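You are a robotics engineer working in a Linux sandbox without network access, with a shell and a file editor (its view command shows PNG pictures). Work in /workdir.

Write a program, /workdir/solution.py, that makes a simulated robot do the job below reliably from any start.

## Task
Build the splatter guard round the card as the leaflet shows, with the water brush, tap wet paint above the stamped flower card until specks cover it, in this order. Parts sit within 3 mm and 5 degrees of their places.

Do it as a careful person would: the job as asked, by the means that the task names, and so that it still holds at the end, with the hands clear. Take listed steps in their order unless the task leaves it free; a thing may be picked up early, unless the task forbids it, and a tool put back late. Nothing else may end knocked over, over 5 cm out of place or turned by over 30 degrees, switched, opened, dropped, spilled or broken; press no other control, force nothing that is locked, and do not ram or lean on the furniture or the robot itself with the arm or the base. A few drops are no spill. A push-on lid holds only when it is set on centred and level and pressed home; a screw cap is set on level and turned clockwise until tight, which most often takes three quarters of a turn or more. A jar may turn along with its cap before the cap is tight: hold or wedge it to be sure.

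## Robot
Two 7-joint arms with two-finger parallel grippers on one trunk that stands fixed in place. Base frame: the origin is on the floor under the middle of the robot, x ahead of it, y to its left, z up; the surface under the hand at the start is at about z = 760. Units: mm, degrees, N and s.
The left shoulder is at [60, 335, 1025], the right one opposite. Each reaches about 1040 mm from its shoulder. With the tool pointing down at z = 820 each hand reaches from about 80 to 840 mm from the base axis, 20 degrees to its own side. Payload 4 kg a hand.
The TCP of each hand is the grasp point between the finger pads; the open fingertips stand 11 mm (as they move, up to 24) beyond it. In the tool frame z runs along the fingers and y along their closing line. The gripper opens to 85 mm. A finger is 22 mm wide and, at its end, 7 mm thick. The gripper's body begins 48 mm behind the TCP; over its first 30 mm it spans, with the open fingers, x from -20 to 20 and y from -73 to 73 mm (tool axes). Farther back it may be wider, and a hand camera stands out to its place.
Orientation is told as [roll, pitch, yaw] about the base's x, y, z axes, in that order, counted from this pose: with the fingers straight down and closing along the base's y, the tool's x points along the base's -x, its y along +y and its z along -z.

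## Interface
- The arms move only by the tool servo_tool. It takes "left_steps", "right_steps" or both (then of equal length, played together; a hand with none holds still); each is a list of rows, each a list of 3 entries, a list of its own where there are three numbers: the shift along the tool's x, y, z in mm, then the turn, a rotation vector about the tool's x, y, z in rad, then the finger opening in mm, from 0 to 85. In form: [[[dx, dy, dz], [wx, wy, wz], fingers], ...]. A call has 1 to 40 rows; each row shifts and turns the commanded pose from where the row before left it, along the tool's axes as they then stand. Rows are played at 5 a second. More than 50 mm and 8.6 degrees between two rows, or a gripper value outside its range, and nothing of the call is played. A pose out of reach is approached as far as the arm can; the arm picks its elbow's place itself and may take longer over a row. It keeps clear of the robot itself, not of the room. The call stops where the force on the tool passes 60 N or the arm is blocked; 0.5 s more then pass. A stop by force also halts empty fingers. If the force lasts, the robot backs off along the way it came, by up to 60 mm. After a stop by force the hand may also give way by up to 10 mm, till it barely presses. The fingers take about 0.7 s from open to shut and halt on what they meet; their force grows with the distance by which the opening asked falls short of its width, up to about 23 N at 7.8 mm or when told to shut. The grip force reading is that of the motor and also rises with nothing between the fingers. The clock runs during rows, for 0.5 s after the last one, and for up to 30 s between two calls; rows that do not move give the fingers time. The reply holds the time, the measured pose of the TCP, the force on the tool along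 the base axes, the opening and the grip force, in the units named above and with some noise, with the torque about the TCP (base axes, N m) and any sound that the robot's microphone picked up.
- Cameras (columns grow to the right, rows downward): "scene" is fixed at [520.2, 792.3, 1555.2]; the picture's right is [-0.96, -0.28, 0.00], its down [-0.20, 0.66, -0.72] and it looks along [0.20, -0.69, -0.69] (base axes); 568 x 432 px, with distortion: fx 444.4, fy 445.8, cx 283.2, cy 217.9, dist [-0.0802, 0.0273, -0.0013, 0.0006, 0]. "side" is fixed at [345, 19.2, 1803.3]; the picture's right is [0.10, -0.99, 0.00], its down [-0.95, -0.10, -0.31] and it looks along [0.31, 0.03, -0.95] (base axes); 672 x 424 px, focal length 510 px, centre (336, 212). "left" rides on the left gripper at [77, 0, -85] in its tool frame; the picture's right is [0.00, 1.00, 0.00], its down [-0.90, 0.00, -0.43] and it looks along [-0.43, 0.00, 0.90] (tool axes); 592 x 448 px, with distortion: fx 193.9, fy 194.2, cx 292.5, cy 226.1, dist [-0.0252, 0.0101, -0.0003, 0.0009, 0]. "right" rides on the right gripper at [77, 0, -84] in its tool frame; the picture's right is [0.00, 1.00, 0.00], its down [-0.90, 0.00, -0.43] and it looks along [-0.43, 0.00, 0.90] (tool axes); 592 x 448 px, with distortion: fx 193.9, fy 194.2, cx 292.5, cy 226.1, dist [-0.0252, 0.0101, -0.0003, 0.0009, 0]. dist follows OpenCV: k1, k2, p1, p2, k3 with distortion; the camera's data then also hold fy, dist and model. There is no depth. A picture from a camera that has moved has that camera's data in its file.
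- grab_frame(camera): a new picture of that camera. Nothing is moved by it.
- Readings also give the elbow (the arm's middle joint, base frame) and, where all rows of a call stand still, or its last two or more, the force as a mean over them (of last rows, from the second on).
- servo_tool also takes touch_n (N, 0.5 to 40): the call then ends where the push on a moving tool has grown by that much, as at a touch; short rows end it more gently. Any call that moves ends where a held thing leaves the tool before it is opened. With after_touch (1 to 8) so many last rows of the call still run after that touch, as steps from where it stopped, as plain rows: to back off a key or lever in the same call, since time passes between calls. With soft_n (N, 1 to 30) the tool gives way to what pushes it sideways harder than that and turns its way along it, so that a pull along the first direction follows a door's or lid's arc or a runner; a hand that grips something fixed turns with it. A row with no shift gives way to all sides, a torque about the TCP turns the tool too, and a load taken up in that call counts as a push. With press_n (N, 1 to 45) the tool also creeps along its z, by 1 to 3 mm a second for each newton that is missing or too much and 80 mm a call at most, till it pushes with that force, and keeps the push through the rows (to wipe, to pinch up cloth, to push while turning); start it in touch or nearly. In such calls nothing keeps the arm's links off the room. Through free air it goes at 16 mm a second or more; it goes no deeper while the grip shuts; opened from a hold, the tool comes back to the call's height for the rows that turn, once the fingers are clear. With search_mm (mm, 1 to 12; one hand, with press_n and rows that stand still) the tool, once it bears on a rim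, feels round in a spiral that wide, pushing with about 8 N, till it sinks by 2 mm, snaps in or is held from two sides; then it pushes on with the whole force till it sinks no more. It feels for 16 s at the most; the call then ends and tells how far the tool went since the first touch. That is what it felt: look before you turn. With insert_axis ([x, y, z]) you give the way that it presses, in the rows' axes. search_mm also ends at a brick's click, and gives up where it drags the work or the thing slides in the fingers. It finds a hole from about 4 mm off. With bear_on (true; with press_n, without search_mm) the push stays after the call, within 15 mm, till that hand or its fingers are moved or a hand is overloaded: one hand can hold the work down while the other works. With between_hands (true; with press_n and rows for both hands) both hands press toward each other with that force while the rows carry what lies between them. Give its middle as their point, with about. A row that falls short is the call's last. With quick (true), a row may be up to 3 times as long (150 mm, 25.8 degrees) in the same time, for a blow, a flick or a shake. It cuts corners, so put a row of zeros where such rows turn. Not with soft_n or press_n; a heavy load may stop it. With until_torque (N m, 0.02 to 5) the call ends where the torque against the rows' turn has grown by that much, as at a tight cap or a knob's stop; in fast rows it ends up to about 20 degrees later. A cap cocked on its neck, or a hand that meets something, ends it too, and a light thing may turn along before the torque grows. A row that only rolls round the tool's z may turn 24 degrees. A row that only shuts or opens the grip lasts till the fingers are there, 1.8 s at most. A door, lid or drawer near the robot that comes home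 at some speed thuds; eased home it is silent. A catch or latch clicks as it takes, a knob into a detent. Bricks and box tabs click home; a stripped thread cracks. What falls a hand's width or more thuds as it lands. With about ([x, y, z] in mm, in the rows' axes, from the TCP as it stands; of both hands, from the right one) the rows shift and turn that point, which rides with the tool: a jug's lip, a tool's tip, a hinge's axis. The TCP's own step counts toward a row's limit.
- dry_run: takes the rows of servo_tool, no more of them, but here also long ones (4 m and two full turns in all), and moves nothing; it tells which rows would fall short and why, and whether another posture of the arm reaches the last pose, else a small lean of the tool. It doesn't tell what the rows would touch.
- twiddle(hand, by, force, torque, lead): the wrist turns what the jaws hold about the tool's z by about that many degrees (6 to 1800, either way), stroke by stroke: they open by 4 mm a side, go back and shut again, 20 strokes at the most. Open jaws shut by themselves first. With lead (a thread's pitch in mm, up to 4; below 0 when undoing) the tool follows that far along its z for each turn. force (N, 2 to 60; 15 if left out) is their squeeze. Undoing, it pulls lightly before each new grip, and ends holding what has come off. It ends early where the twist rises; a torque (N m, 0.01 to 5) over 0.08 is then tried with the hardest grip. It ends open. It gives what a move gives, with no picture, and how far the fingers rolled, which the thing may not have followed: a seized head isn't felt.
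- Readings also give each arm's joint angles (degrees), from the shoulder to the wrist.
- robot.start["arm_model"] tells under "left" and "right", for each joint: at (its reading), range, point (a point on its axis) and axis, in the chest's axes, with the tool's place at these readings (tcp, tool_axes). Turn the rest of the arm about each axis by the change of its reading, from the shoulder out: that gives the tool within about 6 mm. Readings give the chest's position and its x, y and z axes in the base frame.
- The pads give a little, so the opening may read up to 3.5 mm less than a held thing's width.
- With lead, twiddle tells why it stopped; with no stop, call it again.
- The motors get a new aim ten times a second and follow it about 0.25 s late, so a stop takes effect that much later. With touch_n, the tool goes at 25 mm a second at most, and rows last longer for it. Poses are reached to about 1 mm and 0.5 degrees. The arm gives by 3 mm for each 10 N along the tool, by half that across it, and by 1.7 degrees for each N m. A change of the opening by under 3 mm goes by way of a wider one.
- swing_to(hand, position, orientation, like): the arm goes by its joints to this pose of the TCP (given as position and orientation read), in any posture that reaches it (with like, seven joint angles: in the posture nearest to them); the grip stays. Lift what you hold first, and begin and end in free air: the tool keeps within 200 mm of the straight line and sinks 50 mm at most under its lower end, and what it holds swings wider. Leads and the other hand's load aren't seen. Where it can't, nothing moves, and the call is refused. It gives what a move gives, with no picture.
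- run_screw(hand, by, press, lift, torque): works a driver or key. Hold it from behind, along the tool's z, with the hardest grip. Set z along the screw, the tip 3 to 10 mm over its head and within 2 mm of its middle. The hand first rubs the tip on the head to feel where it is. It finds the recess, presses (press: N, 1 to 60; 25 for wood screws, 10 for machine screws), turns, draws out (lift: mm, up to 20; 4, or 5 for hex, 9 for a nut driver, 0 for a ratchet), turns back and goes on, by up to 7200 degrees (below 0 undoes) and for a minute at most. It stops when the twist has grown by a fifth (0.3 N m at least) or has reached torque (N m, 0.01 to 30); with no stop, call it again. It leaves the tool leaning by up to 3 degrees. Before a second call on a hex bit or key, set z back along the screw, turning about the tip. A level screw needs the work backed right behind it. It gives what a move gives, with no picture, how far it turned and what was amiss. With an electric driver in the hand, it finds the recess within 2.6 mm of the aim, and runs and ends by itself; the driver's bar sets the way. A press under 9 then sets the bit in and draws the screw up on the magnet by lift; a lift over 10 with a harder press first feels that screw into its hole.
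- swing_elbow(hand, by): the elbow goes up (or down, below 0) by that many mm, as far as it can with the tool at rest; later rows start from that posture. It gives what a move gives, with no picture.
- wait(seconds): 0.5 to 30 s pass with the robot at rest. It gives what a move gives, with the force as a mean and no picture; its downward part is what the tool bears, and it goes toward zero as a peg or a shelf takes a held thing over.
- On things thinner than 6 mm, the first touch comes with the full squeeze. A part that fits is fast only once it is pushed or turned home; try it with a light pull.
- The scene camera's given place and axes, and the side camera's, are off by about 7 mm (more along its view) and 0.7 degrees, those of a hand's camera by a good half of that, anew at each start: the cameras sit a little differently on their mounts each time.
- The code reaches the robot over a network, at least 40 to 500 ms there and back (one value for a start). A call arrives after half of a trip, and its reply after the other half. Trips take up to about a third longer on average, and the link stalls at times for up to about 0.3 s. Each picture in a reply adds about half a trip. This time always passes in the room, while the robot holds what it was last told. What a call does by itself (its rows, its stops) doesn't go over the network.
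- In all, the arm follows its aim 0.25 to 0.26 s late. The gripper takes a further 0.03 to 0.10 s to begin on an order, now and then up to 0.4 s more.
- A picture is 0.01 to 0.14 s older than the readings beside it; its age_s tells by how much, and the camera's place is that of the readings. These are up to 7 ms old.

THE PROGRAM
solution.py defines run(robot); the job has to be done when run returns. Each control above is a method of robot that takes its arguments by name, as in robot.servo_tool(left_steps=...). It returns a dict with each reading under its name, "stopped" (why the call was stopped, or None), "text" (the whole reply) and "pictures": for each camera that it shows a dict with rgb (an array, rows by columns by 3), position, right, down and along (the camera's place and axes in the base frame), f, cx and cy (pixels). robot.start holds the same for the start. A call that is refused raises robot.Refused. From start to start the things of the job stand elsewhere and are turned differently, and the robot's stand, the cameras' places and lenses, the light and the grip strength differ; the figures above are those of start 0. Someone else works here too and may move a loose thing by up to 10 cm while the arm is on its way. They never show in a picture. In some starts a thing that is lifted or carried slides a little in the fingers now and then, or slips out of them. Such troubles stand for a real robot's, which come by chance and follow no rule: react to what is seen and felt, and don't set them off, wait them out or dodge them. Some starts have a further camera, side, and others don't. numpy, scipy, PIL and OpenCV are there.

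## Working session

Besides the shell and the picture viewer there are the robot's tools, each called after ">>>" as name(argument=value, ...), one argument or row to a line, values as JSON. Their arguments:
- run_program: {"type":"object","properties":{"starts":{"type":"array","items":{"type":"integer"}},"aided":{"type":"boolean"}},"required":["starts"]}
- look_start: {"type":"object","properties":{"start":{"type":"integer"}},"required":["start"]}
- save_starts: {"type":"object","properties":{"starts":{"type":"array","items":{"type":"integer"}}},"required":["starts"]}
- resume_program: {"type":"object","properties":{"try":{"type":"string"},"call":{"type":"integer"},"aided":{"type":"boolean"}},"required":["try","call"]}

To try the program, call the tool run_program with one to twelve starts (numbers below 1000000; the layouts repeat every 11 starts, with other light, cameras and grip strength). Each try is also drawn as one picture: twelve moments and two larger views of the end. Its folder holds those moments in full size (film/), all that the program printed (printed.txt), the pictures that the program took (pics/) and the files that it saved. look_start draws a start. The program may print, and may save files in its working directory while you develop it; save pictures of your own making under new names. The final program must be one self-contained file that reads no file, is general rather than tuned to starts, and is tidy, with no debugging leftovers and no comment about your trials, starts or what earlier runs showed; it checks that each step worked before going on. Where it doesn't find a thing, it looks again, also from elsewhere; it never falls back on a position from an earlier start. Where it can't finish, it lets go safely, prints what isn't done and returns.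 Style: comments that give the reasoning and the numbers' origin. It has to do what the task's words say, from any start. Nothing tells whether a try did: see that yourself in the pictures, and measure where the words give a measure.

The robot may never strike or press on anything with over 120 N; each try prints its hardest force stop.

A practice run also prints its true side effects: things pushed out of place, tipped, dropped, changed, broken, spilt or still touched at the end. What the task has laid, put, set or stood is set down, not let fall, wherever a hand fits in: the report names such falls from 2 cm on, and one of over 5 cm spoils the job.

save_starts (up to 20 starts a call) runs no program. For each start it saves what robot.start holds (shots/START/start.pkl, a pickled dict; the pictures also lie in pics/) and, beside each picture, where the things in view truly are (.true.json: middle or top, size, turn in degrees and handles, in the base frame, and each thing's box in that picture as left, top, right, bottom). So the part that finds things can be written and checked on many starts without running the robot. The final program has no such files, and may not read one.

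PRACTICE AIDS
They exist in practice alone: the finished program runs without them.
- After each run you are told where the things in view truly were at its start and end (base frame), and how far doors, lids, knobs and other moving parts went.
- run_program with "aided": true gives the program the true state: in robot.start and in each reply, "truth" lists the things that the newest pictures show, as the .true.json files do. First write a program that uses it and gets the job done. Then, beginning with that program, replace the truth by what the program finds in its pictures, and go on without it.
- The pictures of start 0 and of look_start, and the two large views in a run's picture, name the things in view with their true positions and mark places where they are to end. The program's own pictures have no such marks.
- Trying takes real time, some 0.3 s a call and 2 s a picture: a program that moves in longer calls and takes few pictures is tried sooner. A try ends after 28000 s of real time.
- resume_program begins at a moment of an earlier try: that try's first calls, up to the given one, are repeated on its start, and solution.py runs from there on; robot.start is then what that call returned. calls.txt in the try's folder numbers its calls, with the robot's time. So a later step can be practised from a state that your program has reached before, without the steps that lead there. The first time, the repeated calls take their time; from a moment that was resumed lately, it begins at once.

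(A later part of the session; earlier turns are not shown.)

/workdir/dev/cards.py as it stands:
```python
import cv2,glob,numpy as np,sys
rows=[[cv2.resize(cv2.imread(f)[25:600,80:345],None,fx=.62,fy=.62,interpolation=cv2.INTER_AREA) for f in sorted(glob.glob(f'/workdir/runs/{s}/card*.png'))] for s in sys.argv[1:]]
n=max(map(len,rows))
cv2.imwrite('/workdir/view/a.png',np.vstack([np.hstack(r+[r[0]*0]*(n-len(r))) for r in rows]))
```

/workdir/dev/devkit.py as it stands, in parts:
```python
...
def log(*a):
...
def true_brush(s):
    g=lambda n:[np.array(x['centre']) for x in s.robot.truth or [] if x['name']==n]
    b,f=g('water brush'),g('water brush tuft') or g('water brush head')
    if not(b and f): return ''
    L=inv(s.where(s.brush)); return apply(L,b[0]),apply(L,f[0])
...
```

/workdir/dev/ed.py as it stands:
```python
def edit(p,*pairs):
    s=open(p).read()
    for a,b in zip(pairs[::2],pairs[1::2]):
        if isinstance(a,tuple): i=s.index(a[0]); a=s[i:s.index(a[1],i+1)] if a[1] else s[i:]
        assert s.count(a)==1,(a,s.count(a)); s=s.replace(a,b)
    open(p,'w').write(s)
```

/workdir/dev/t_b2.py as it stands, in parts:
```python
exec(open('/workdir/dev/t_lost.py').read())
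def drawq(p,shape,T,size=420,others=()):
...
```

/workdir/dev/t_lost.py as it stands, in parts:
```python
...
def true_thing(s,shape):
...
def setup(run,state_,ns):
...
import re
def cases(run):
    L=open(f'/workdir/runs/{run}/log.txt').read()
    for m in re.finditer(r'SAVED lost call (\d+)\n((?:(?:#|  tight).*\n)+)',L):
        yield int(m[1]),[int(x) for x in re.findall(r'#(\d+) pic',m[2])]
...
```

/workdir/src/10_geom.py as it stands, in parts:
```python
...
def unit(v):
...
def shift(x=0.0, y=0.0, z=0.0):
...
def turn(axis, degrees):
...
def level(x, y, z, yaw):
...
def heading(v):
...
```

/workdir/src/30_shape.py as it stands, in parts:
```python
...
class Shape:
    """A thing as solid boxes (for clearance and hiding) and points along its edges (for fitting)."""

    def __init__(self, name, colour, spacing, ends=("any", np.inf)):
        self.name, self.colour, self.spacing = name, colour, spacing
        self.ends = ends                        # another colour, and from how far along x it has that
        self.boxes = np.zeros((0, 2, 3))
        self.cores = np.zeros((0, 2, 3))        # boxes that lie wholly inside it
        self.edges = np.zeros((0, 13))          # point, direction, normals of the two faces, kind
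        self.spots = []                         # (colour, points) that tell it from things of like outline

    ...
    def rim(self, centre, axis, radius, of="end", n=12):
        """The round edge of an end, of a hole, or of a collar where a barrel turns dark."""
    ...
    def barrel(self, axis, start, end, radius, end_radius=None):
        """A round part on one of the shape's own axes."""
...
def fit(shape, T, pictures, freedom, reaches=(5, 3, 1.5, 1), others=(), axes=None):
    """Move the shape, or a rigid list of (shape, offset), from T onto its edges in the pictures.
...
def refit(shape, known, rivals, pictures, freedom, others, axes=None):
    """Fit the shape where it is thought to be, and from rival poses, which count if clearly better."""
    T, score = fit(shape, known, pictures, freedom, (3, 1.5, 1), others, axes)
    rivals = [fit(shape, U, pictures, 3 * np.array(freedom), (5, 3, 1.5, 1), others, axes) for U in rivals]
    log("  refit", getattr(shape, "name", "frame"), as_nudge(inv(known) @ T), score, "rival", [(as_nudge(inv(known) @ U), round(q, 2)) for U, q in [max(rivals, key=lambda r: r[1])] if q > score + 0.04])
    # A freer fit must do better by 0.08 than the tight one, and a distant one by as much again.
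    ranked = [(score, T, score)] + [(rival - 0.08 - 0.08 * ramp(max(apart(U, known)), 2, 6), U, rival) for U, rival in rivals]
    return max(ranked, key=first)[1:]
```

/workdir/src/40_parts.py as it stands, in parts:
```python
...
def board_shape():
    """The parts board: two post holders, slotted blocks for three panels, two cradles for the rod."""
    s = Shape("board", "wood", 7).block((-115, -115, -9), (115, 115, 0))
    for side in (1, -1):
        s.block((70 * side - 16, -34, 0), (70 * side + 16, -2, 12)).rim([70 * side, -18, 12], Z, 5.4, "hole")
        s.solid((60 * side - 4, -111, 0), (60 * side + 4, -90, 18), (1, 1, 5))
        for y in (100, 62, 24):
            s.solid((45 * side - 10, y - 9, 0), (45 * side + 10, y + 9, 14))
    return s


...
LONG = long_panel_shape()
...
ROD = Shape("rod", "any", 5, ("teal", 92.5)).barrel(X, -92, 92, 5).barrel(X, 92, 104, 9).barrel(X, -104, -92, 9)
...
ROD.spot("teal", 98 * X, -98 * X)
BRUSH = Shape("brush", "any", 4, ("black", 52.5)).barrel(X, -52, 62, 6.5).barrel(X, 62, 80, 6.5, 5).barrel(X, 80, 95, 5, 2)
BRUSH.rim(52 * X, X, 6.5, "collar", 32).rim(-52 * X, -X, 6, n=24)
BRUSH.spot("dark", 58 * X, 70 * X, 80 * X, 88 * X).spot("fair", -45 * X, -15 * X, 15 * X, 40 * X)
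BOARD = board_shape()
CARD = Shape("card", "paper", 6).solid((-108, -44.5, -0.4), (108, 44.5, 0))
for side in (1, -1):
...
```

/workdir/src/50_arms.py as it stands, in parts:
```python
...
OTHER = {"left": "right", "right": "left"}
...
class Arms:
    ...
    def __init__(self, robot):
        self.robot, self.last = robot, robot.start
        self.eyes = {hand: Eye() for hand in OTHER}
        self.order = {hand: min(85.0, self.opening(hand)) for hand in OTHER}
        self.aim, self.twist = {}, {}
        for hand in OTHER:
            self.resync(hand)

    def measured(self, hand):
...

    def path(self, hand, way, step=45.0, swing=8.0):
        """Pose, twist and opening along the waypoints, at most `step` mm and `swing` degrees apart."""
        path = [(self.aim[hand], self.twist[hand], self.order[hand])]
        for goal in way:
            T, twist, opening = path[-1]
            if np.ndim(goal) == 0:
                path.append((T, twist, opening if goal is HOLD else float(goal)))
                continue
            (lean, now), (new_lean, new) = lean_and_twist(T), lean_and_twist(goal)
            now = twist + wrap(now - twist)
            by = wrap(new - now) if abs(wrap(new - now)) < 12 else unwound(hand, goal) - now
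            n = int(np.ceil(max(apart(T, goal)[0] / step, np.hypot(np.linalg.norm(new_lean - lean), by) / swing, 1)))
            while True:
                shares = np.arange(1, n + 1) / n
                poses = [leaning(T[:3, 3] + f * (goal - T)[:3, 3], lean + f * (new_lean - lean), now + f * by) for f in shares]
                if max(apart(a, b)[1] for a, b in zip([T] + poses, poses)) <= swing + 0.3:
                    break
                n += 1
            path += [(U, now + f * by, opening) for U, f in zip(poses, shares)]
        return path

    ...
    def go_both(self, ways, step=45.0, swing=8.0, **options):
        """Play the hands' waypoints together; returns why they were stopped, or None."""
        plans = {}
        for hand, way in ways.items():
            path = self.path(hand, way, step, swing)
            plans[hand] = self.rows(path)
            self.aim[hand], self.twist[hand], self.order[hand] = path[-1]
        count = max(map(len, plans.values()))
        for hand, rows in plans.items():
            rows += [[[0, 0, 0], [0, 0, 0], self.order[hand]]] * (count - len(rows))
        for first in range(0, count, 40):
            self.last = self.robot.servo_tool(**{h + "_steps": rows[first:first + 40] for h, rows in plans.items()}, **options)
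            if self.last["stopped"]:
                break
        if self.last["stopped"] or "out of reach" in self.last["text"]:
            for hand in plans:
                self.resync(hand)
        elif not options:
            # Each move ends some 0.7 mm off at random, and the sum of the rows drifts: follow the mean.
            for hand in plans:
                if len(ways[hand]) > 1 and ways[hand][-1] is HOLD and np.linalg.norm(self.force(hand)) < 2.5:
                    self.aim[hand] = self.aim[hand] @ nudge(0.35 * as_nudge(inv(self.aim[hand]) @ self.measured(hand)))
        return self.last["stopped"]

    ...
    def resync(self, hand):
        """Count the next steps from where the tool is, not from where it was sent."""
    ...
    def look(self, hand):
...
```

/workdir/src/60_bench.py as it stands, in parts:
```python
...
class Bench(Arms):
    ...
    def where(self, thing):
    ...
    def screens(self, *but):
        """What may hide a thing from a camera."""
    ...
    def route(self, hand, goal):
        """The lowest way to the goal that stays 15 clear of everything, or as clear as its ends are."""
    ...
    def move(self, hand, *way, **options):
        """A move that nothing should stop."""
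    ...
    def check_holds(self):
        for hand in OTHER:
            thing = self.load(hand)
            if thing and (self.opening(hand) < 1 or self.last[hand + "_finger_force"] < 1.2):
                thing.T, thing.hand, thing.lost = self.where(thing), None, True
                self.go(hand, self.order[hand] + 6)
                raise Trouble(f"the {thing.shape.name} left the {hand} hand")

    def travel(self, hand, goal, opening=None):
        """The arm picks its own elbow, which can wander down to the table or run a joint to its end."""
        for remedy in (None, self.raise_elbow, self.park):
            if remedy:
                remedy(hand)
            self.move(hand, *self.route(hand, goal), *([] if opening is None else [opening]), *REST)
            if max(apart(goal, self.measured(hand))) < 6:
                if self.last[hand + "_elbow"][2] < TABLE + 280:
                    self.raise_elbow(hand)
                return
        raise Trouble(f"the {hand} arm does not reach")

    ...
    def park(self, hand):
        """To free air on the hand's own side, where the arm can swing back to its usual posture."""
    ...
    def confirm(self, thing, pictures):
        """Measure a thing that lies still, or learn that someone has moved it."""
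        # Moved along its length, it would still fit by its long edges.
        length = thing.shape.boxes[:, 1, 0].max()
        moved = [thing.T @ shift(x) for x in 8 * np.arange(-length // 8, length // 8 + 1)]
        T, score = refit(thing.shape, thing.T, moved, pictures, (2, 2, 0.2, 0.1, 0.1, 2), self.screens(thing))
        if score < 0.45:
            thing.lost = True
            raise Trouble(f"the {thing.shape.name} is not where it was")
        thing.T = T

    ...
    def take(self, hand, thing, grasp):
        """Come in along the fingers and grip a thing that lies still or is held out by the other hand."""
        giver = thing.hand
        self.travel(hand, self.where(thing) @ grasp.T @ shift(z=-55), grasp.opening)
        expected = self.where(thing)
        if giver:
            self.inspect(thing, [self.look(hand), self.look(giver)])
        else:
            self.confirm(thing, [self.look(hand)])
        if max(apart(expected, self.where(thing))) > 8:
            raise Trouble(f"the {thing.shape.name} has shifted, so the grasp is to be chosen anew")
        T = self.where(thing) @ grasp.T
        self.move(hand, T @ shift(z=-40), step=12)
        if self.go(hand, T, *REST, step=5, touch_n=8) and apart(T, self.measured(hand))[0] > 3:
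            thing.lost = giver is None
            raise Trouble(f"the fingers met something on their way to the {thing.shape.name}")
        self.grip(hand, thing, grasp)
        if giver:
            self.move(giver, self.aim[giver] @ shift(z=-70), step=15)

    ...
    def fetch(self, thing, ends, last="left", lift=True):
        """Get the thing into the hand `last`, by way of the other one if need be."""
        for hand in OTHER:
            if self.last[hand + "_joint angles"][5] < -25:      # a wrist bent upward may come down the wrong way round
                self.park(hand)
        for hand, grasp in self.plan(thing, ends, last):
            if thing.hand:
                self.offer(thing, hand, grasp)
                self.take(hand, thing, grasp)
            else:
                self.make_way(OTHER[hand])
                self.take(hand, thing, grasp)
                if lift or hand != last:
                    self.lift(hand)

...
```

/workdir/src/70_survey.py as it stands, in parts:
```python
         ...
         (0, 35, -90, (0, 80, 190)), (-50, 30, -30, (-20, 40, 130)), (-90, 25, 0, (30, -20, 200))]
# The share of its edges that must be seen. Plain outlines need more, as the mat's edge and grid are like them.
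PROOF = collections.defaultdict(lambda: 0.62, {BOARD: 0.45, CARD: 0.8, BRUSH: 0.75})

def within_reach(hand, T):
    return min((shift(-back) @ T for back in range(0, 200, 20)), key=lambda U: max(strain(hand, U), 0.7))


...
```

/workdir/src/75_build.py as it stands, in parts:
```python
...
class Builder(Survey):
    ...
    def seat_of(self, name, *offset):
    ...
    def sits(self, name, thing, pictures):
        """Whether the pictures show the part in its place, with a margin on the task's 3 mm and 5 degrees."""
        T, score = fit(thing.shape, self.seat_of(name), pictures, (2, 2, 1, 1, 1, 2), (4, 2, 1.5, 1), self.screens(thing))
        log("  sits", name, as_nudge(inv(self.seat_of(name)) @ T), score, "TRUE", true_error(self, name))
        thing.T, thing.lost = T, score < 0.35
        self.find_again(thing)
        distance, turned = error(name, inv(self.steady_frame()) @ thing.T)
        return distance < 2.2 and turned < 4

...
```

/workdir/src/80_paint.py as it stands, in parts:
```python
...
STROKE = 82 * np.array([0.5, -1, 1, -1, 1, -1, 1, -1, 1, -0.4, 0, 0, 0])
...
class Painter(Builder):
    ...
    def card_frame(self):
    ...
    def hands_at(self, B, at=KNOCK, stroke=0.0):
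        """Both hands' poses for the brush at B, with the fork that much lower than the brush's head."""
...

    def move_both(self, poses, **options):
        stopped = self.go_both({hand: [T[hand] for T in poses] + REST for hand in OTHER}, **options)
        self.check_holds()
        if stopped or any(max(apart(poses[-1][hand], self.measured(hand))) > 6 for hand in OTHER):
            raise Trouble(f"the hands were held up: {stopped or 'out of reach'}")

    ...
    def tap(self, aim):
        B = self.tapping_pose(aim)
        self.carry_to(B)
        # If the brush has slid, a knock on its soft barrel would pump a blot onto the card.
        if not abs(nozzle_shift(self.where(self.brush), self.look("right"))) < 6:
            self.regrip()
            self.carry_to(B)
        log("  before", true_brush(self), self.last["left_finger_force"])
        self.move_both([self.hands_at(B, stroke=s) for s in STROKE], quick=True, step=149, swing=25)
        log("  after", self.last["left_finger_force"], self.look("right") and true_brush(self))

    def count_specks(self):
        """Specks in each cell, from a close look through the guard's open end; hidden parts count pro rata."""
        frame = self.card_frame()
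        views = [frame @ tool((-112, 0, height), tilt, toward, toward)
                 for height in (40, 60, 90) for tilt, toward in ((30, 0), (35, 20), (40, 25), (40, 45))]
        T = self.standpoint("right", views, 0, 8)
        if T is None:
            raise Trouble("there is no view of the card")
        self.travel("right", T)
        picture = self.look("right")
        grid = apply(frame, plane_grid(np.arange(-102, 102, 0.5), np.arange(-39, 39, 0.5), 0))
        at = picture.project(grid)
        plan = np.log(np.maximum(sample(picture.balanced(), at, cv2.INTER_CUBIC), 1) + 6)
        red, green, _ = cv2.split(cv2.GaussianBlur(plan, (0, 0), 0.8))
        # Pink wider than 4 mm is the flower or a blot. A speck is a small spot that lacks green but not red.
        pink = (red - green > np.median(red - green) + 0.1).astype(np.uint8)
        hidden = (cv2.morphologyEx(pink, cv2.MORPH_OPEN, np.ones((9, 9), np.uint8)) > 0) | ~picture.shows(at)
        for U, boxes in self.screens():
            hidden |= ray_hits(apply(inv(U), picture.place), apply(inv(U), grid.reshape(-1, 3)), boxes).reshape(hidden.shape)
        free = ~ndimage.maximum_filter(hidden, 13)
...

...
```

View /workdir/view/a.png

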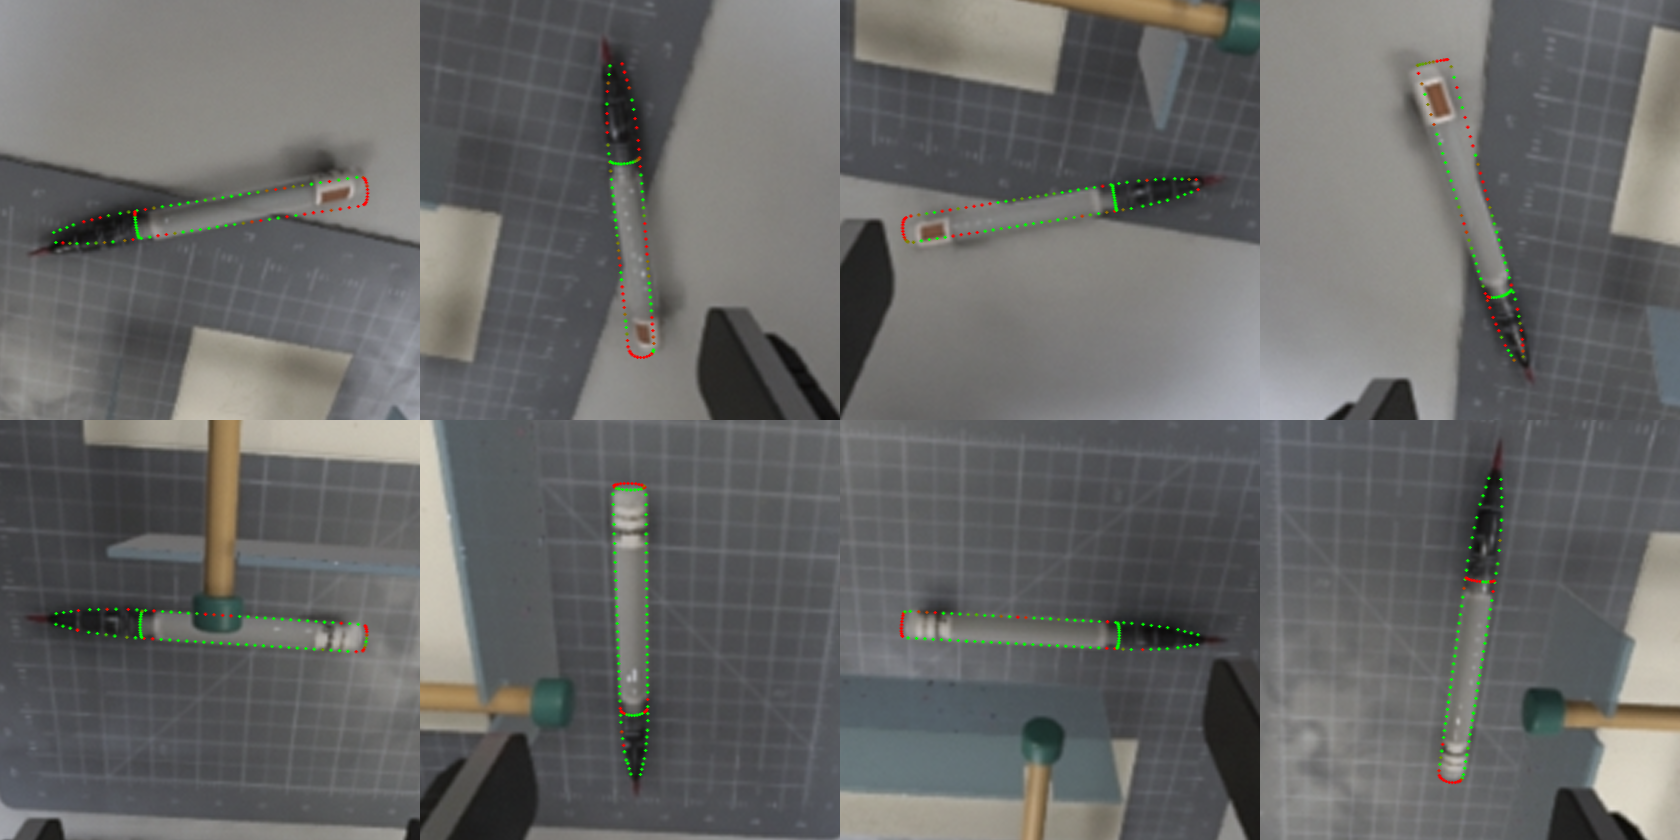

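```bash
cd /workdir; cat > /tmp/e3.py <<'EOF'
exec(open('dev/ed.py').read())
edit('src/50_arms.py','''        self.aim, self.twist = {}, {}
''','''        self.aim, self.twist = {}, {}
        self.came_from = {hand: self.measured(hand) for hand in OTHER}
''','''        plans = {}
        for hand, way in ways.items():
''','''        plans, self.came_from = {}, {hand: self.measured(hand) for hand in OTHER}
        for hand, way in ways.items():
''')
edit('src/60_bench.py','''                thing.T, thing.hand, thing.lost = self.where(thing), None, True
''','''                # The call ends a few rows after the loss, so the thing fell farther back on the way.
                back = (self.came_from[hand] - self.measured(hand))[:2, 3]
                back = unit(back) * min(np.linalg.norm(back) / 2, 160)
                thing.T, thing.hand, thing.lost = shift(*back) @ self.where(thing), None, True
''','''        if score < 0.45:
''','''        if score < 0.73 * thing.shape.proof:
''','''        self.travel(hand, self.where(thing) @ grasp.T @ shift(z=-55), grasp.opening)
        expected = self.where(thing)
''','''        expected = self.where(thing)
        self.travel(hand, expected @ grasp.T @ shift(z=-55), grasp.opening)
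        if not giver and self.wrist_bend(hand) < 0:     # it has come down the wrong way round
            self.park(hand)
            self.travel(hand, expected @ grasp.T @ shift(z=-55))
''','''            if self.last[hand + "_joint angles"][5] < -25:      #''','''            if self.wrist_bend(hand) < -25:      #''')
edit('src/50_arms.py','''    def path(self, hand''','''    def wrist_bend(self, hand):
        return self.last[hand + "_joint angles"][5]

    def path(self, hand''')
edit('src/30_shape.py','''spacing, ends=("any", np.inf)):''','''spacing, ends=("any", np.inf), proof=0.62):''','''        self.boxes = np.zeros((0, 2, 3))
''','''        self.proof = proof                      # the share of its edges that must be seen to believe in it
        self.boxes = np.zeros((0, 2, 3))
''')
edit('src/40_parts.py','Shape("board", "wood", 7)','Shape("board", "wood", 7, proof=0.45)','("black", 52.5))','("black", 52.5), proof=0.66)','Shape("card", "paper", 6)','Shape("card", "paper", 6, proof=0.78)',
 '.barrel(X, -52, 62, 6.5).barrel(X, 62, 80, 6.5, 5).barrel(X, 80, 95, 5, 2)','\nBRUSH.barrel(X, -51, 62, 6.5).barrel(X, 62, 80, 6.5, 5).barrel(X, 80, 95, 5, 2)','rim(-52 * X','rim(-51 * X')
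edit('src/70_survey.py',('# The share of its edges','\n\ndef within'),'')
s=open('src/70_survey.py').read()
import re
s=re.sub(r'PROOF\[(\w+)\]',r'\1.proof',s); open('src/70_survey.py','w').write(s)
edit('src/80_paint.py','''    def move_both(self, poses, **options):''','''    def move_both(self, poses, tolerance=6, **options):''','''self.measured(hand))) > 6 for''','''self.measured(hand))) > tolerance for''',
'''        self.move_both([self.hands_at(B, stroke=s) for s in STROKE], quick=True, step=149, swing=25)
''','''        self.move_both([self.hands_at(B, stroke=s) for s in STROKE], 16, quick=True, step=149, swing=25)
        for hand in OTHER:      # such long rows end up to 8 off
            self.resync(hand)
''','''        picture = self.look("right")
        grid =''','''        picture = self.look("right")
        self.confirm(self.card, [picture])
        frame = self.card_frame()
        grid =''')
EOF
python3 /tmp/e3.py; sed -n 283,372p runs/072_start133/log.txt | grep -v " pic " | cut -c1-200
```

```text
#174 t326.4  L3 [508.1, -122.8, 870.7] F[0.2, 0.2, -0.2] w42.3   
#175 t327.7  L2 [508.5, -123.3, 871.5] F[0.7, -0.3, 1.4] w25.4   
#176 t328.9  R2 [484.6, -194.8, 872.7] F[-0.1, 0.3, 0.6] w39.8   
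#177 t330.5  R5 [484.8, -225.9, 935.2] F[0.2, -0.5, 0.7] w39.8   
  tight route left -1.04
#178 t333.4  L16 [706.3, 200.7, 895.1] F[-0.1, 6.5, 0.2] w0.0 q[-28, 58, -52, 74, 14, 44, 94] e1254  {'stopped': 'stopped in row 12 (left hand): the held thing left the tool; the commanded '} 
#179 t334.4  L1 [703.0, 193.8, 895.5] F[0.1, -0.1, -0.5] w6.0   
MISHAP the brace left the left hand
SAVED lost call 179
#180 t336.5  R7 [450.7, -481.6, 999.5] F[-0.1, 0.0, 0.3] w39.8   
#181 t340.3  L13 [674.4, 166.6, 906.8] F[0.5, 0.1, 0.4] w85.1 q[-1, 59, -46, 50, 38, 84, 136] e1246   
#183 t344.0  L15 [699.8, 149.0, 907.3] F[-0.4, -0.2, 1.4] w85.1 q[7, 60, -31, 39, 26, 86, 53] e1239   
#185 t347.6  L15 [686.9, 183.6, 909.7] F[-0.1, -0.7, 0.2] w85.1 q[6, 42, -14, 73, 12, 50, -31] e1334   
#187 t351.3  L15 [690.6, 193.2, 907.0] F[-0.1, -0.1, -0.2] w85.1 q[15, 53, 9, 48, -7, 79, -109] e1279   
search brace 0.93 [737.   26.2 767.1] rpy[-0.2 -1.6 86.2]
  found 0.93 [737.   26.2 767.1] rpy[-0.2 -1.6 86.2] ('TRUE', [([737.0, 26.0, 768.0], 86.0, 179)])
#189 t357.4  R17 [658.2, 100.3, 919.4] F[-0.4, 0.1, -0.5] w85.0 q[-9, 65, -50, 89, -91, 18, 153] e1208   cpu1.6
#190 t361.4  L17 [621.1, 278.3, 943.4] F[0.2, 0.1, -0.2] w85.1 q[15, 22, 10, 117, 35, 3, -42] e1414   
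  guard [ 0.09 -0.14 -0.08 -0.01 -0.01 -0.06] 0.73
  right sees [ 0.39 -0.53  0.12] 0.67
  sits left post [-0.36 -0.18  0.23  0.16 -0.19  0.36] 0.73 TRUE (array([ 0. , -1. , -0.5]), -90.0, 0, [776.0, 279.0, 770.0])
  sits right post [ 0.23  0.41 -0.35  0.29 -0.2   1.33] 0.84 TRUE (array([ 0. ,  0. , -0.5]), -179.0, 0, [776.0, 279.0, 770.0])
  sits back [-0.38 -0.06 -0.15  0.    0.09 -0.06] 0.78 TRUE (array([ 0. , -1. , -0.5]), 90.0, 0, [776.0, 279.0, 770.0])
  sits left side [-0.33 -0.68  0.78  0.37 -0.12  0.08] 0.82 TRUE (array([-0.7, -1. , -0.5]), 0.0, 0, [776.0, 279.0, 770.0])
  sits right side [ 0.51 -0.24 -0.44  0.06 -0.11  0.22] 0.79 TRUE (array([ 0.3, -1. , -0.5]), 0.0, 0, [776.0, 279.0, 770.0])
  refit card [ 0.36  0.13 -0.04  0.   -0.    0.2 ] 1.0 rival []
card [643.5 278.6 763.6] rpy[ 0.  -0.   0.7] [109.36  45.87   0.35]
===== top
SAVED top call 192
plan brace 4.79 [('[16.7  0.  21. ] rpy[180. -45. 180.]', 40), ('[-70.  14.   0.] rpy[-90.   0. 180.]', 26), ('[0.  3.3 7.9] rpy[-157.4    0.   180. ]', 42)]
#193 t373.4  R15 [449.7, -479.5, 1001.0] F[-0.1, -0.6, -0.6] w85.0 q[-20, 11, 5, 104, -7, 56, 89] e1438   cpu8.1
#194 t378.2  L17 [740.4, 82.0, 829.4] F[0.0, 1.0, -0.6] w40.4 q[-12, 84, -72, 37, 29, 72, 79] e1076   
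  refit brace [-0.21 -0.2  -0.13 -0.   -0.02 -0.09] 1.0 rival []
#196 t379.5  L2 [739.2, 70.1, 817.6] F[0.2, 1.9, -0.1] w40.4   
#197 t382.0  L10 [738.3, 41.9, 788.2] F[-0.5, -0.5, -0.8] w40.4 {'touch_n': 8.0}  
#198 t383.2  L2 [738.2, 42.2, 789.5] F[-0.4, -0.1, -0.3] w23.7   
#199 t384.9  L6 [737.9, 42.3, 831.7] F[-0.4, -0.1, -0.5] w23.7   
#200 t388.8  L16 [493.2, 14.6, 903.0] F[0.1, -0.7, -0.4] w23.7 q[12, 28, -26, 114, 18, 11, -32] e1398   
#201 t394.0  R19 [537.3, -87.5, 876.4] F[0.0, 0.1, 0.9] w26.3 q[-19, 57, -19, 120, -102, 59, 71] e1253   
  refit brace [-0.15 -0.03 -3.43  0.03 -0.76  0.01] 0.87 rival []
#204 t395.6  R2 [540.8, -73.8, 867.8] F[-0.4, 0.8, -0.3] w26.3   
#205 t398.2  R10 [553.2, -36.6, 857.8] F[-0.6, 0.4, -0.2] w26.3 {'touch_n': 8.0}  
#206 t399.3  R3 [553.9, -37.6, 858.0] F[-0.5, 0.4, -0.1] w26.3   
#207 t400.5  R2 [553.9, -37.6, 858.1] F[1.2, 0.2, 0.9] w9.9   
#208 t401.6  L2 [493.2, 14.6, 902.9] F[-0.8, -0.2, 0.3] w40.0   
#209 t403.2  L5 [468.4, 42.8, 963.9] F[0.1, 0.1, 0.0] w40.0   
#210 t406.1  L11 [450.1, 481.4, 999.8] F[-0.5, -0.8, -0.5] w40.0 q[-59, 16, -44, 102, 10, 56, 30] e1432   
#211 t409.3  R12 [570.7, -16.8, 873.7] F[-0.2, -0.2, -0.2] w9.9 q[39, 46, 23, 73, -27, 63, -11] e1317   
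#212 t412.7  L14 [498.3, 43.9, 892.5] F[0.2, -0.1, -0.7] w42.1 q[-32, 62, -59, 107, -23, 26, 16] e1229   
  refit brace [-0.01  0.04 -0.11 -0.02 -0.01  0.02] 0.85 rival []
#215 t414.3  L2 [500.2, 27.4, 884.8] F[0.9, 0.3, -1.5] w42.1   
#216 t417.0  L11 [499.8, -8.4, 865.9] F[0.1, 0.5, 0.0] w42.1 {'touch_n': 8.0}  
#217 t418.2  L3 [499.9, -8.3, 866.0] F[-0.2, -0.1, -0.2] w42.1   
#218 t419.4  L3 [500.5, -7.9, 864.8] F[-0.1, -0.5, 0.6] w42.1   
#219 t420.7  L2 [500.5, -7.7, 864.7] F[0.0, 0.1, 0.3] w25.9   
#220 t421.9  R2 [570.6, -17.1, 873.7] F[-0.1, 0.1, 0.7] w26.4   
#221 t423.4  R5 [571.1, -28.1, 942.7] F[0.2, -0.2, 0.8] w26.4   
  tight route left -19.02
MISHAP the left hand has no clear way
===== top
SAVED top call 221
plan brace 0.0 [('[-0.5  3.2  7.8] rpy[-157.4    0.1 -179.9]', 42)]
  tight route left -19.08
MISHAP the left hand has no clear way
===== top
SAVED top call 221
plan brace 0.0 [('[-0.5  3.2  7.8] rpy[-157.4    0.1 -179.9]', 42)]
  tight route left -19.08
MISHAP the left hand has no clear way
#222 t427.3  R12 [449.3, -480.1, 1001.4] F[-1.4, 1.1, 1.1] w26.4 q[4, 12, 35, 104, -14, 58, 36] e1436   
#223 t431.8  L18 [379.6, -99.5, 824.9] F[0.4, 0.2, 0.2] w25.9 q[40, 46, -24, 85, 21, 54, 20] e1318   
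  refit brace [-0.21 -0.61 -1.21  0.53 -0.48  0.26] 0.88 rival []
#225 t433.8  L5 [380.2, -99.6, 797.9] F[-0.1, -0.5, -0.7] w25.2   
#226 t436.6  L11 [380.8, -100.0, 786.8] F[0.7, -0.1, 0.0] w25.2 {'touch_n': 2.5}  
#227 t439.5  L9 [379.8, -100.2, 837.2] F[-0.9, 0.2, -0.7] w42.2 q[40, 45, -24, 84, 21, 55, 21] e1327   
SAVED lost call 227
#228 t443.1  L15 [450.0, 479.7, 998.8] F[-0.6, 0.3, -0.8] w41.4 q[-33, 12, -11, 103, -2, 56, 84] e1435   
#229 t446.8  R13 [384.9, -120.8, 906.9] F[-0.2, 0.6, -0.1] w84.7 q[80, 35, 71, 111, -37, 62, -72] e1365   
```

```bash
cd /workdir; cat > /tmp/e4.py <<'EOF'
exec(open('dev/ed.py').read())
edit('src/60_bench.py','''            self.move(hand, *self.route(hand, goal), *([] if''','''            try:
                way = self.route(hand, goal)
            except Trouble:     # the other hand may be what blocks it
                self.park(OTHER[hand])
                way = self.route(hand, goal)
            self.move(hand, *way, *([] if''')
EOF
python3 /tmp/e4.py; for s in 136 140 111; do echo == $s; grep "===== load\|  before\|  after\|  specks\|tap pose (-\?[0-9]*, -\?[0-9]\{1,2\})" runs/072_start$s/log.txt | sed 's/array//g;s/  */ /g;s/cells.*//' | awk '{printf "%s%s", ($1=="=====" || $1=="tap")?"\n":" ", $0}' | cut -c1-230; echo; done; python3 dev/cards.py 072_start136 072_start140 072_start111 072_start142
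```

```text
== 136

===== load 0
 tap pose (20, 0) 170
 tap pose (20, 0) 170  before (([-1.04, -0.15, -0.23]), ([100.37, 1.02, 0.64])) 4.6  after 4.9 (([ 0.51, 0.38, -2.4 ]), ([99.39, -0.08, 16.16]))
 tap pose (80, 8) 145  before (([-0.55, -0.16, -0.88]), ([101.48, -0.14, 0.23])) 3.8  after 4.0 (([ 0.72, 0.49, -4.76]), ([100.64, -0.23, -22.18]))
===== load 1  specks 33 new 33 mid [34. -6.] sd [32. 22.] 
 tap pose (-40, 0) 140
 tap pose (-40, 0) 140  before (([-0.94, -0.07, 0.54]), ([100.11, 0.37, 0.33])) 4.3  after 5.2 (([ 1.51, 0.18, -2.55]), ([103.18, 0.27, -8.71]))
 tap pose (0, 0) 160  before (([-1.01, 0.48, 0.04]), ([99.84, 0.7 , 0.65])) 5.1  after 5.0 (([ 3.12, 0.16, -2.7 ]), ([103.74, -0.17, 5.13]))
===== load 2  specks 78 new 47 mid [-30. -2.] sd [43. 22.] 
 tap pose (-30, 0) 160
 tap pose (-30, 0) 160  before (([-0.65, -0.08, -1.26]), ([100.2 , 0.29, -0.65])) 4.6  after 5.0 (([ 4.08, 0.18, -4.25]), ([103.12, 0.67, 18.93]))
 tap pose (80, 0) 145  before (([-0.89, 0.66, -0.27]), ([100.77, 0.31, 0.08])) 5.2  after 5.3 (([ 3.03, 0.26, -7.28]), ([103.09, -0.88, 0.14]))
===== load 3  specks 112 new 40 mid [39. 7.] sd [48. 21.] 
 tap pose (-10, 0) 160
 tap pose (-10, 0) 160  before (([-0.43, -0.3 , -0.44]), ([101.23, -0.66, -0.05])) 6.8  after 6.8 (([ 3.07, -0.2 , -1.62]), ([103.88, 0.06, 8.27]))
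 tap pose (90, -8) 140  before (([-0.39, -0.31, -0.52]), ([100.83, 0.5 , 1.2 ])) 5.8  after 5.7 (([ 7.08, 0.24, -5.01]), ([103.8 , -0.27, 25.41]))
===== load 4  specks 141 new 32 mid [36. 6.] sd [42. 23.] 
 tap pose (-10, 8) 160
 tap pose (-10, 8) 160  before (([-0.41, 0.34, -0.51]), ([100.49, -0.68, 0.29])) 4.7  after 4.5 (([ 2.88, 0.11, -4.14]), ([103.74, 0.6 , -7.11]))
 tap pose (-30, 0) 160  before (([-0.42, 0.17, 0.12]), ([100.62, 0.9 , -0.38])) 5.3
===== load 5  specks 173 new 38 mid [-33. 3.] sd [46. 20.] 

== 140

===== load 0
 tap pose (20, 0) 170
 tap pose (20, 0) 170  before (([ 0.24, 0.13, -0.47]), ([101.71, -0.34, 0.95])) 6.5  after 6.7 (([ 2.5 , -0.11, -1.59]), ([104.15, -0.2 , 7.94]))
 tap pose (80, 8) 145  before (([ 0.66, -0.13, -0.52]), ([101.89, 0.63, 0.55])) 5.0  after 5.1 (([ 4.22, -0.37, -4.61]), ([104.7 , -0.19, -12.18]))
===== load 1  specks 39 new 39 mid [37. -6.] sd [27. 21.] 
 tap pose (-40, 0) 135
 tap pose (-40, 0) 135  before (([-0.74, 0.52, 0.15]), ([100.91, -0.08, 0.56])) 5.3  after 5.9 (([ 3.67, 0.53, -3.35]), ([104.71, 1.56, -4.2 ]))
 tap pose (0, 8) 160  before (([-0.53, 0.15, -0.76]), ([100.69, 0.58, 1.11])) 5.7  after 4.9 (([ 1.57, 0.01, -3.18]), ([103.6 , 0.01, -5.07]))
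===== load 2  specks 63 new 26 mid [20. -9.] sd [42. 24.] 
 tap pose (-40, 0) 135
 tap pose (-40, 0) 135  before (([ 0.4 , -0.56, -0.64]), ([101.86, -0.84, 0.65])) 5.6  after 5.8 (([ 2.4 , 0.46, -1.66]), ([103.08, 0.77, -10. ]))
 tap pose (10, 8) 165  before (([-0.52, -0.2 , -0.28]), ([100.89, 0.77, 0.79])) 4.6  after 5.6 (([ 2.46, -0.13, -2.11]), ([103.76, -0.74, -6.27]))
===== load 3  specks 98 new 41 mid [-8. 6.] sd [40. 20.] 
 tap pose (-50, -8) 130
 tap pose (-50, -8) 130  before (([-0.04, 0.34, -0.56]), ([101.43, -0.09, 0.56])) 5.3  after 5.5 (([ 3.45, -0.41, -3.39]), ([104.35, 0.31, -12.34]))
 tap pose (90, 0) 140  before (([ 0.24, 0.36, -0.55]), ([101.14, -0.69, 0.52])) 6.0  after 4.7 (([ 2.39, 0.42, -3.2 ]), ([103.32, -0.64, -8.59]))
===== load 4  specks 133 new 39 mid [-70. -6.] sd [50. 18.] 
 tap pose (90, 0) 140
 tap pose (90, 0) 140  before (([-0.48, 0.03, -0.52]), ([100.37, 0.89, -0.25])) 4.5  after 5.3 (([ 3.13, 0.24, -4.15]), ([103.87, -0.89, -8.56]))
 tap pose (-10, 8) 160  before (([-0.89, -0.12, -0.09]), ([100.77, -0.25, 0.11])) 6.5  after 6.4 (([ 1.86, 0.09, -1.56]), ([103.51, -0.03, -1.21]))
===== load 5  specks 153 new 41 mid [34. -0.] sd [45. 16.] 

== 111

===== load 0
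 tap pose (20, 0) 170
 tap pose (20, 0) 170  before (([-0.46, 0.42, -0.2 ]), ([100.39, 0.45, 0.42])) 5.7  after 6.0 (([-0.25, -0.08, -1.38]), ([100.41, 0.57, -0.07]))
 tap pose (80, 8) 145  before (([-0.54, -0.17, -0.92]), ([100.32, -0.01, -3.7 ])) 5.0  after 5.6 (([ 2.71, 0.08, -2.91]), ([103.97, -0.71, -10.83]))
===== load 1  specks 35 new 35 mid [52. 13.] sd [22. 15.] 
 tap pose (-30, 0) 160
 tap pose (-30, 0) 160  before (([-0.65, 0.12, -0.42]), ([99.4 , 0.6 , -0.45])) 5.2  after 5.4 (([-1.86, -0.08, -2.89]), ([99.59, -1.02, 4.64]))
 tap pose (20, 0) 170  before (([-1.3 , -0.37, -1.69]), ([99.92, 0.48, -0.1 ])) 5.0  after 5.4 (([ 1.24, -0.27, -3.52]), ([101.69, -0.56, 8.04]))
===== load 2  specks 91 new 56 mid [ 3. -6.] sd [47. 19.] 
 tap pose (0, 8) 160
 tap pose (0, 8) 160  before (([-0.25, -0.37, -0.75]), ([100.81, -0.3 , -4.36])) 4.0  after 3.4 (([-0.93, -0.14, -2.64]), ([100.73, -0.54, 0.59]))
 tap pose (-50, -16) 130  before (([-0.19, 0.11, -0.56]), ([100.48, 0.1 , 0.3 ])) 4.4  after 4.6 (([-5.09, 0.28, -4.23]), ([95.98, -0.76, -0.8 ]))
===== load 3  specks 118 new 36 mid [-0. -2.] sd [51. 23.] 
 tap pose (-10, 0) 160
 tap pose (-10, 0) 160  before (([-0.15, 0.35, -1.44]), ([101.13, -0.87, 0.52])) 4.4  after 4.8 (([ 2.12, -0.44, -3.75]), ([102.5 , 0.33, 7.48]))
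 tap pose (-50, -16) 130  before (([-1.14, -0.05, -0.2 ]), ([100.09, 0.36, 1.45])) 5.7
===== load 4  specks 134 new 24 mid [16. -9.] sd [48. 20.] 
 tap pose (-10, 0) 160
 tap pose (-10, 0) 160  before (([-0.97, -0.37, 1.02]), ([100.45, 0.46, 1.49])) 5.2  after 5.7 (([ 3.77, -0.06, -0.31]), ([104.62, -0.21, 0.01]))
 tap pose (90, 0) 140  before (([-2.32, -0.31, 0.35]), ([98.73, -0.13, -0.06])) 6.4  after 6.2 (([ 0.3 , -0.08, -1.81]), ([100.83, -0.4 , -12.07]))
===== load 5  specks 139 new 7 mid [37. 12.] sd [41. 13.] 
 tap pose (-20, 8) 160
 tap pose (-20, 8) 160  before (([-0.82, -0.04, -0.61]), ([100.6 , 0.23, 0.13])) 6.1  after 5.9 (([ 2.14, 0.02, -3.22]), ([104.17, 0.33, 1.28]))
 tap pose (90, -8) 140  before (([-0.83, -0.25, 0.32]), ([100.65, -0.79, 0.83])) 4.8  after 4.8 (([ 0.59, -0. , -4.55]), ([101.46, 0.01, -10.66]))
===== load 6  specks 176 new 46 mid [10. 9.] sd [58. 18.] 
```

View /workdir/view/a.png

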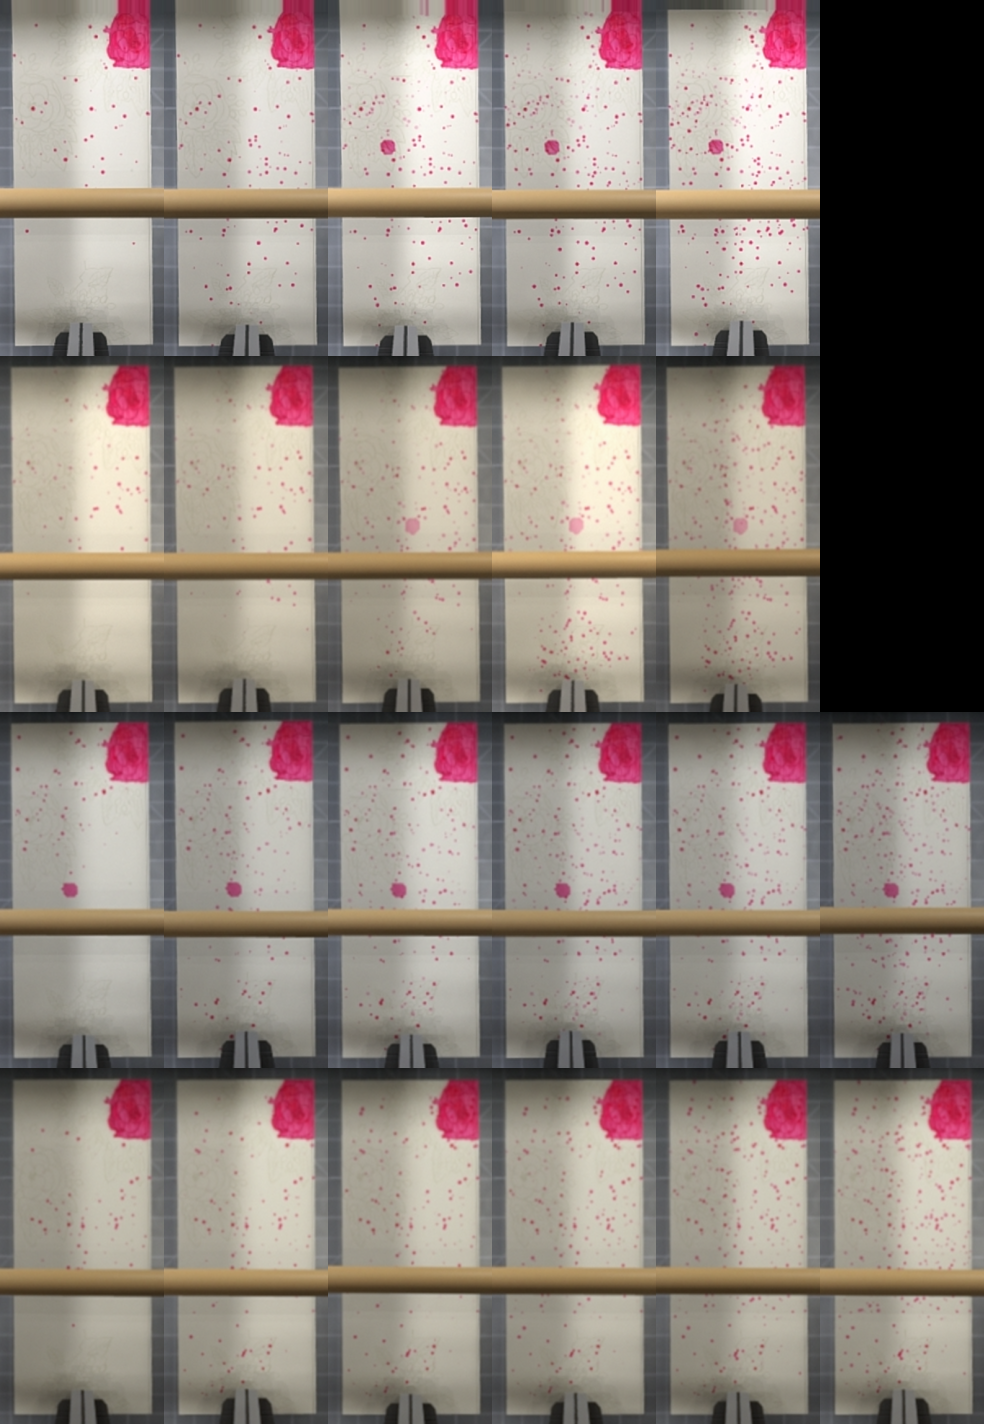

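```bash
cd /workdir; ls runs/072_start133 | grep -v "^p[0-9]\|state\|^card\|^new"; cat runs/072_start133/printed.txt | head -30; grep -h "MISHAP" runs/06[0-9]*/log.txt runs/07*/log.txt | sed 's/stopped: .*/stopped/' | sort | uniq -c | sort -rn | head -40; df -h /workdir | tail -1
```

```text
calls.txt
film
film.png
log.txt
pics
printed.txt
solution.py
Done: finding the things.
Mishap: the brace left the left hand.
Mishap: the left hand has no clear way.
Mishap: the left hand has no clear way.
Mishap: the left hand has no clear way.
Mishap: the brace left the right hand.
Done: building the guard.
Mishap: the fingers missed the brush.
Mishap: the brush left the left hand.
Giving up: the brush is not to be found. Not done: spattering the card, the last check of the guard.
     13 MISHAP no hand can get at the long panel
      9 MISHAP the long panel left the left hand
      6 MISHAP the short panel left the right hand
      4 MISHAP the right hand was stopped
      4 MISHAP the long panel has shifted, so the grasp is to be chosen anew
      4 MISHAP the hands were held up: out of reach
      3 MISHAP the right arm does not reach
      3 MISHAP the long panel is not where it was
      3 MISHAP the left hand has no clear way
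      3 MISHAP the brush left the left hand
      3 MISHAP no hand can get at the rod
      2 MISHAP the short panel has shifted, so the grasp is to be chosen anew
      2 MISHAP the post left the right hand
      2 MISHAP the fingers missed the short panel
      2 MISHAP the fingers missed the long panel
      2 MISHAP no hand can get at the short panel
      1 MISHAP the short panel left the left hand
      1 MISHAP the rod sticks
      1 MISHAP the post left the left hand
      1 MISHAP the long panel does not sit right
      1 MISHAP the left arm does not reach
      1 MISHAP the fingers missed the brush
      1 MISHAP the brace left the right hand
      1 MISHAP the brace left the left hand
/dev/vda        252G  6.7G   75G   9% /
```

```bash
cd /workdir; cat > /tmp/e5.py <<'EOF'
exec(open('dev/ed.py').read())
edit('src/75_build.py','''        T, score = fit(thing.shape, self.seat_of(name), pictures, (2, 2, 1, 1, 1, 2), (4, 2, 1.5, 1), self.screens(thing))
''','''        slid = [self.seat_of(name) @ shift(x) for x in range(-18, 19, 6) if thing.shape in (LONG, ROD)]
        T, score = refit(thing.shape, self.seat_of(name), slid, pictures, (2, 2, 1, 1, 1, 2), self.screens(thing))
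''')
edit('src/30_shape.py','[max(rivals, key=lambda r: r[1])]','sorted(rivals, key=lambda r: r[1])[-1:]')
EOF
python3 /tmp/e5.py
cat > dev/t_ends.py <<'EOF'
exec(open('/workdir/dev/t_lost.py').read())
def true_error(*a): return ''
for run in sys.argv[1:]:
    L=open(f'/workdir/runs/{run}/log.txt').read().split('\n'); out=[]
    for i,l in enumerate(L):
        if l.startswith(('  refit rod','  refit brush')):
            ns=[]
            for x in L[:i][::-1]:
                if ' pic ' in x: ns.insert(0,int(re.match(r'#(\d+)',x)[1]))
                elif x[0]=='#': break
            j=setup(run,'bar_',ns); g=lambda n:[x for p in P for x in p.truth or [] if x['name']==n]
            if 'rod' in l:
                r=g('wooden tapping rod')
                if not r: continue
                S=ROD; Ts=[level(*r[0]['centre'],r[0].get('yaw',0)+a)@turn(Y,b) for a in (0,90) for b in range(-40,41,8)]
            else:
                b,f=g('water brush'),g('water brush tuft') or g('water brush head')
                if not(b and f): continue
                d=unit(np.subtract(f[0]['centre'],b[0]['centre'])); S=BRUSH; Ts=[level(*b[0]['centre'],heading(d))@turn(Y,-np.degrees(np.arcsin(d[2])))]
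            t=[t for t in j.things if t.shape is S][0]
            T,s=max((fit(S,T,P,(2,2,2,2,2,2),(5,3,1.5,1),j.screens(t)) for T in Ts),key=lambda r:r[1])
            out.append(f"{S.name} {l.split(']')[1].split()[0]}>{s:.2f}")
    print(run,' '.join(out))
    i=max(i for i,l in enumerate(L) if l.startswith('  sits bar')); ns=[int(re.match(r'#(\d+)',x)[1]) for x in L[:i] if ' pic ' in x][-2:]
    if not glob.glob(f'/workdir/runs/{run}/load_*'): continue
    j=setup(run,'load_',ns); _l=log; log=lambda *a: a[0]=='  sits' and a[1] in('left side','right side','bar') and print('    ',a[1],a[2][:3],round(a[3],2),end='')
    print([j.sits(n,t,P) for n,t in j.placed.items()].count(True)); log=_l
EOF
python3 dev/t_ends.py 072_start{107,132,133,134,136,138,140,142,111}
```

```text
072_start107 rod 0.95>0.93 rod 0.83>0.84 rod 0.8>0.80 brush 0.84>0.93 brush 0.84>0.80 brush 0.86>0.90 brush 0.69>0.80 brush 0.87>0.89
     left side [-1.33 -0.36  0.29] 0.83     right side [-0.95 -1.26  0.05] 0.78     bar [0.14 0.72 0.15] 0.737
072_start132 rod 0.9>0.92 rod 0.78>0.77 rod 0.85>0.84 brush 0.94>0.92 brush 0.72>0.76 brush 0.74>0.85 brush 0.53>0.77 brush 0.92>0.90
     left side [-0.85 -0.18  0.61] 0.83     right side [-0.13 -0.41 -0.13] 0.84     bar [0.01 0.78 0.54] 0.697
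072_start133 rod 0.88>0.84 rod 0.9>0.78 rod 0.81>0.79 brush 0.72>0.92 brush 0.92>0.92 brush 0.82>0.81
072_start134 rod 0.91>0.87 rod 0.84>0.82 rod 0.86>0.85 brush 0.86>0.93 brush 0.7>0.73 brush 0.74>0.78 brush 0.86>0.81 brush 0.93>0.92
     left side [-0.61  0.48  1.08] 0.79     right side [0.2  0.5  0.11] 0.81     bar [ 0.43  0.03 -0.13] 0.727
072_start136 rod 0.93>0.85 rod 0.81>0.87 rod 0.88>0.88 brush 0.87>0.95 brush 0.71>0.72 brush 0.58>0.82 brush 0.5>0.70 brush 0.77>0.77 brush 0.92>0.80 brush 0.9>0.93
     left side [-0.95  0.63  0.36] 0.77     right side [-0.53 -0.76 -0.25] 0.82     bar [-0.13 -0.23  0.25] 0.77
072_start138 rod 0.95>0.86 rod 0.83>0.78 rod 0.78>0.79 brush 0.86>0.93 brush 0.79>0.73 brush 0.73>0.78 brush 0.88>0.84 brush 0.89>0.89
     left side [-0.31  0.45 -0.14] 0.79     right side [ 1.28 -0.25 -0.5 ] 0.83     bar [-0.22 -0.74 -0.36] 0.687
072_start140 rod 0.88>0.80 rod 0.75>0.66 rod 0.8>0.71 brush 0.85>0.88 brush 0.78>0.79 brush 0.8>0.82 brush 0.52>0.82 brush 0.93>0.89
     left side [-0.07  0.05  0.64] 0.82     right side [0.71 0.18 1.07] 0.83     bar [ 0.25 -0.76 -0.15] 0.697
072_start142 rod 0.93>0.88 rod 0.8>0.80 rod 0.85>0.83 brush 0.84>0.94 brush 0.74>0.77 brush 0.8>0.83 brush 0.72>0.77 brush 0.86>0.92
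     left side [0.28 0.27 1.02] 0.8     right side [-0.49  0.78  0.1 ] 0.8     bar [0.51 0.07 0.47] 0.687
072_start111 rod 0.94>0.96 rod 0.81>0.77 rod 0.8>0.79 brush 0.86>0.91 brush 0.47>0.70 brush 0.59>0.76 brush 0.77>0.76 brush 0.83>0.90 brush 0.77>0.83 brush 0.8>0.78 brush 0.79>0.71 brush 0.56>0.81 brush 0.88>0.90
     left side [ 1.27 -0.72  0.92] 0.8     right side [0.45 0.53 0.94] 0.84     bar [-0.1  -0.86 -0.13] 0.727
```

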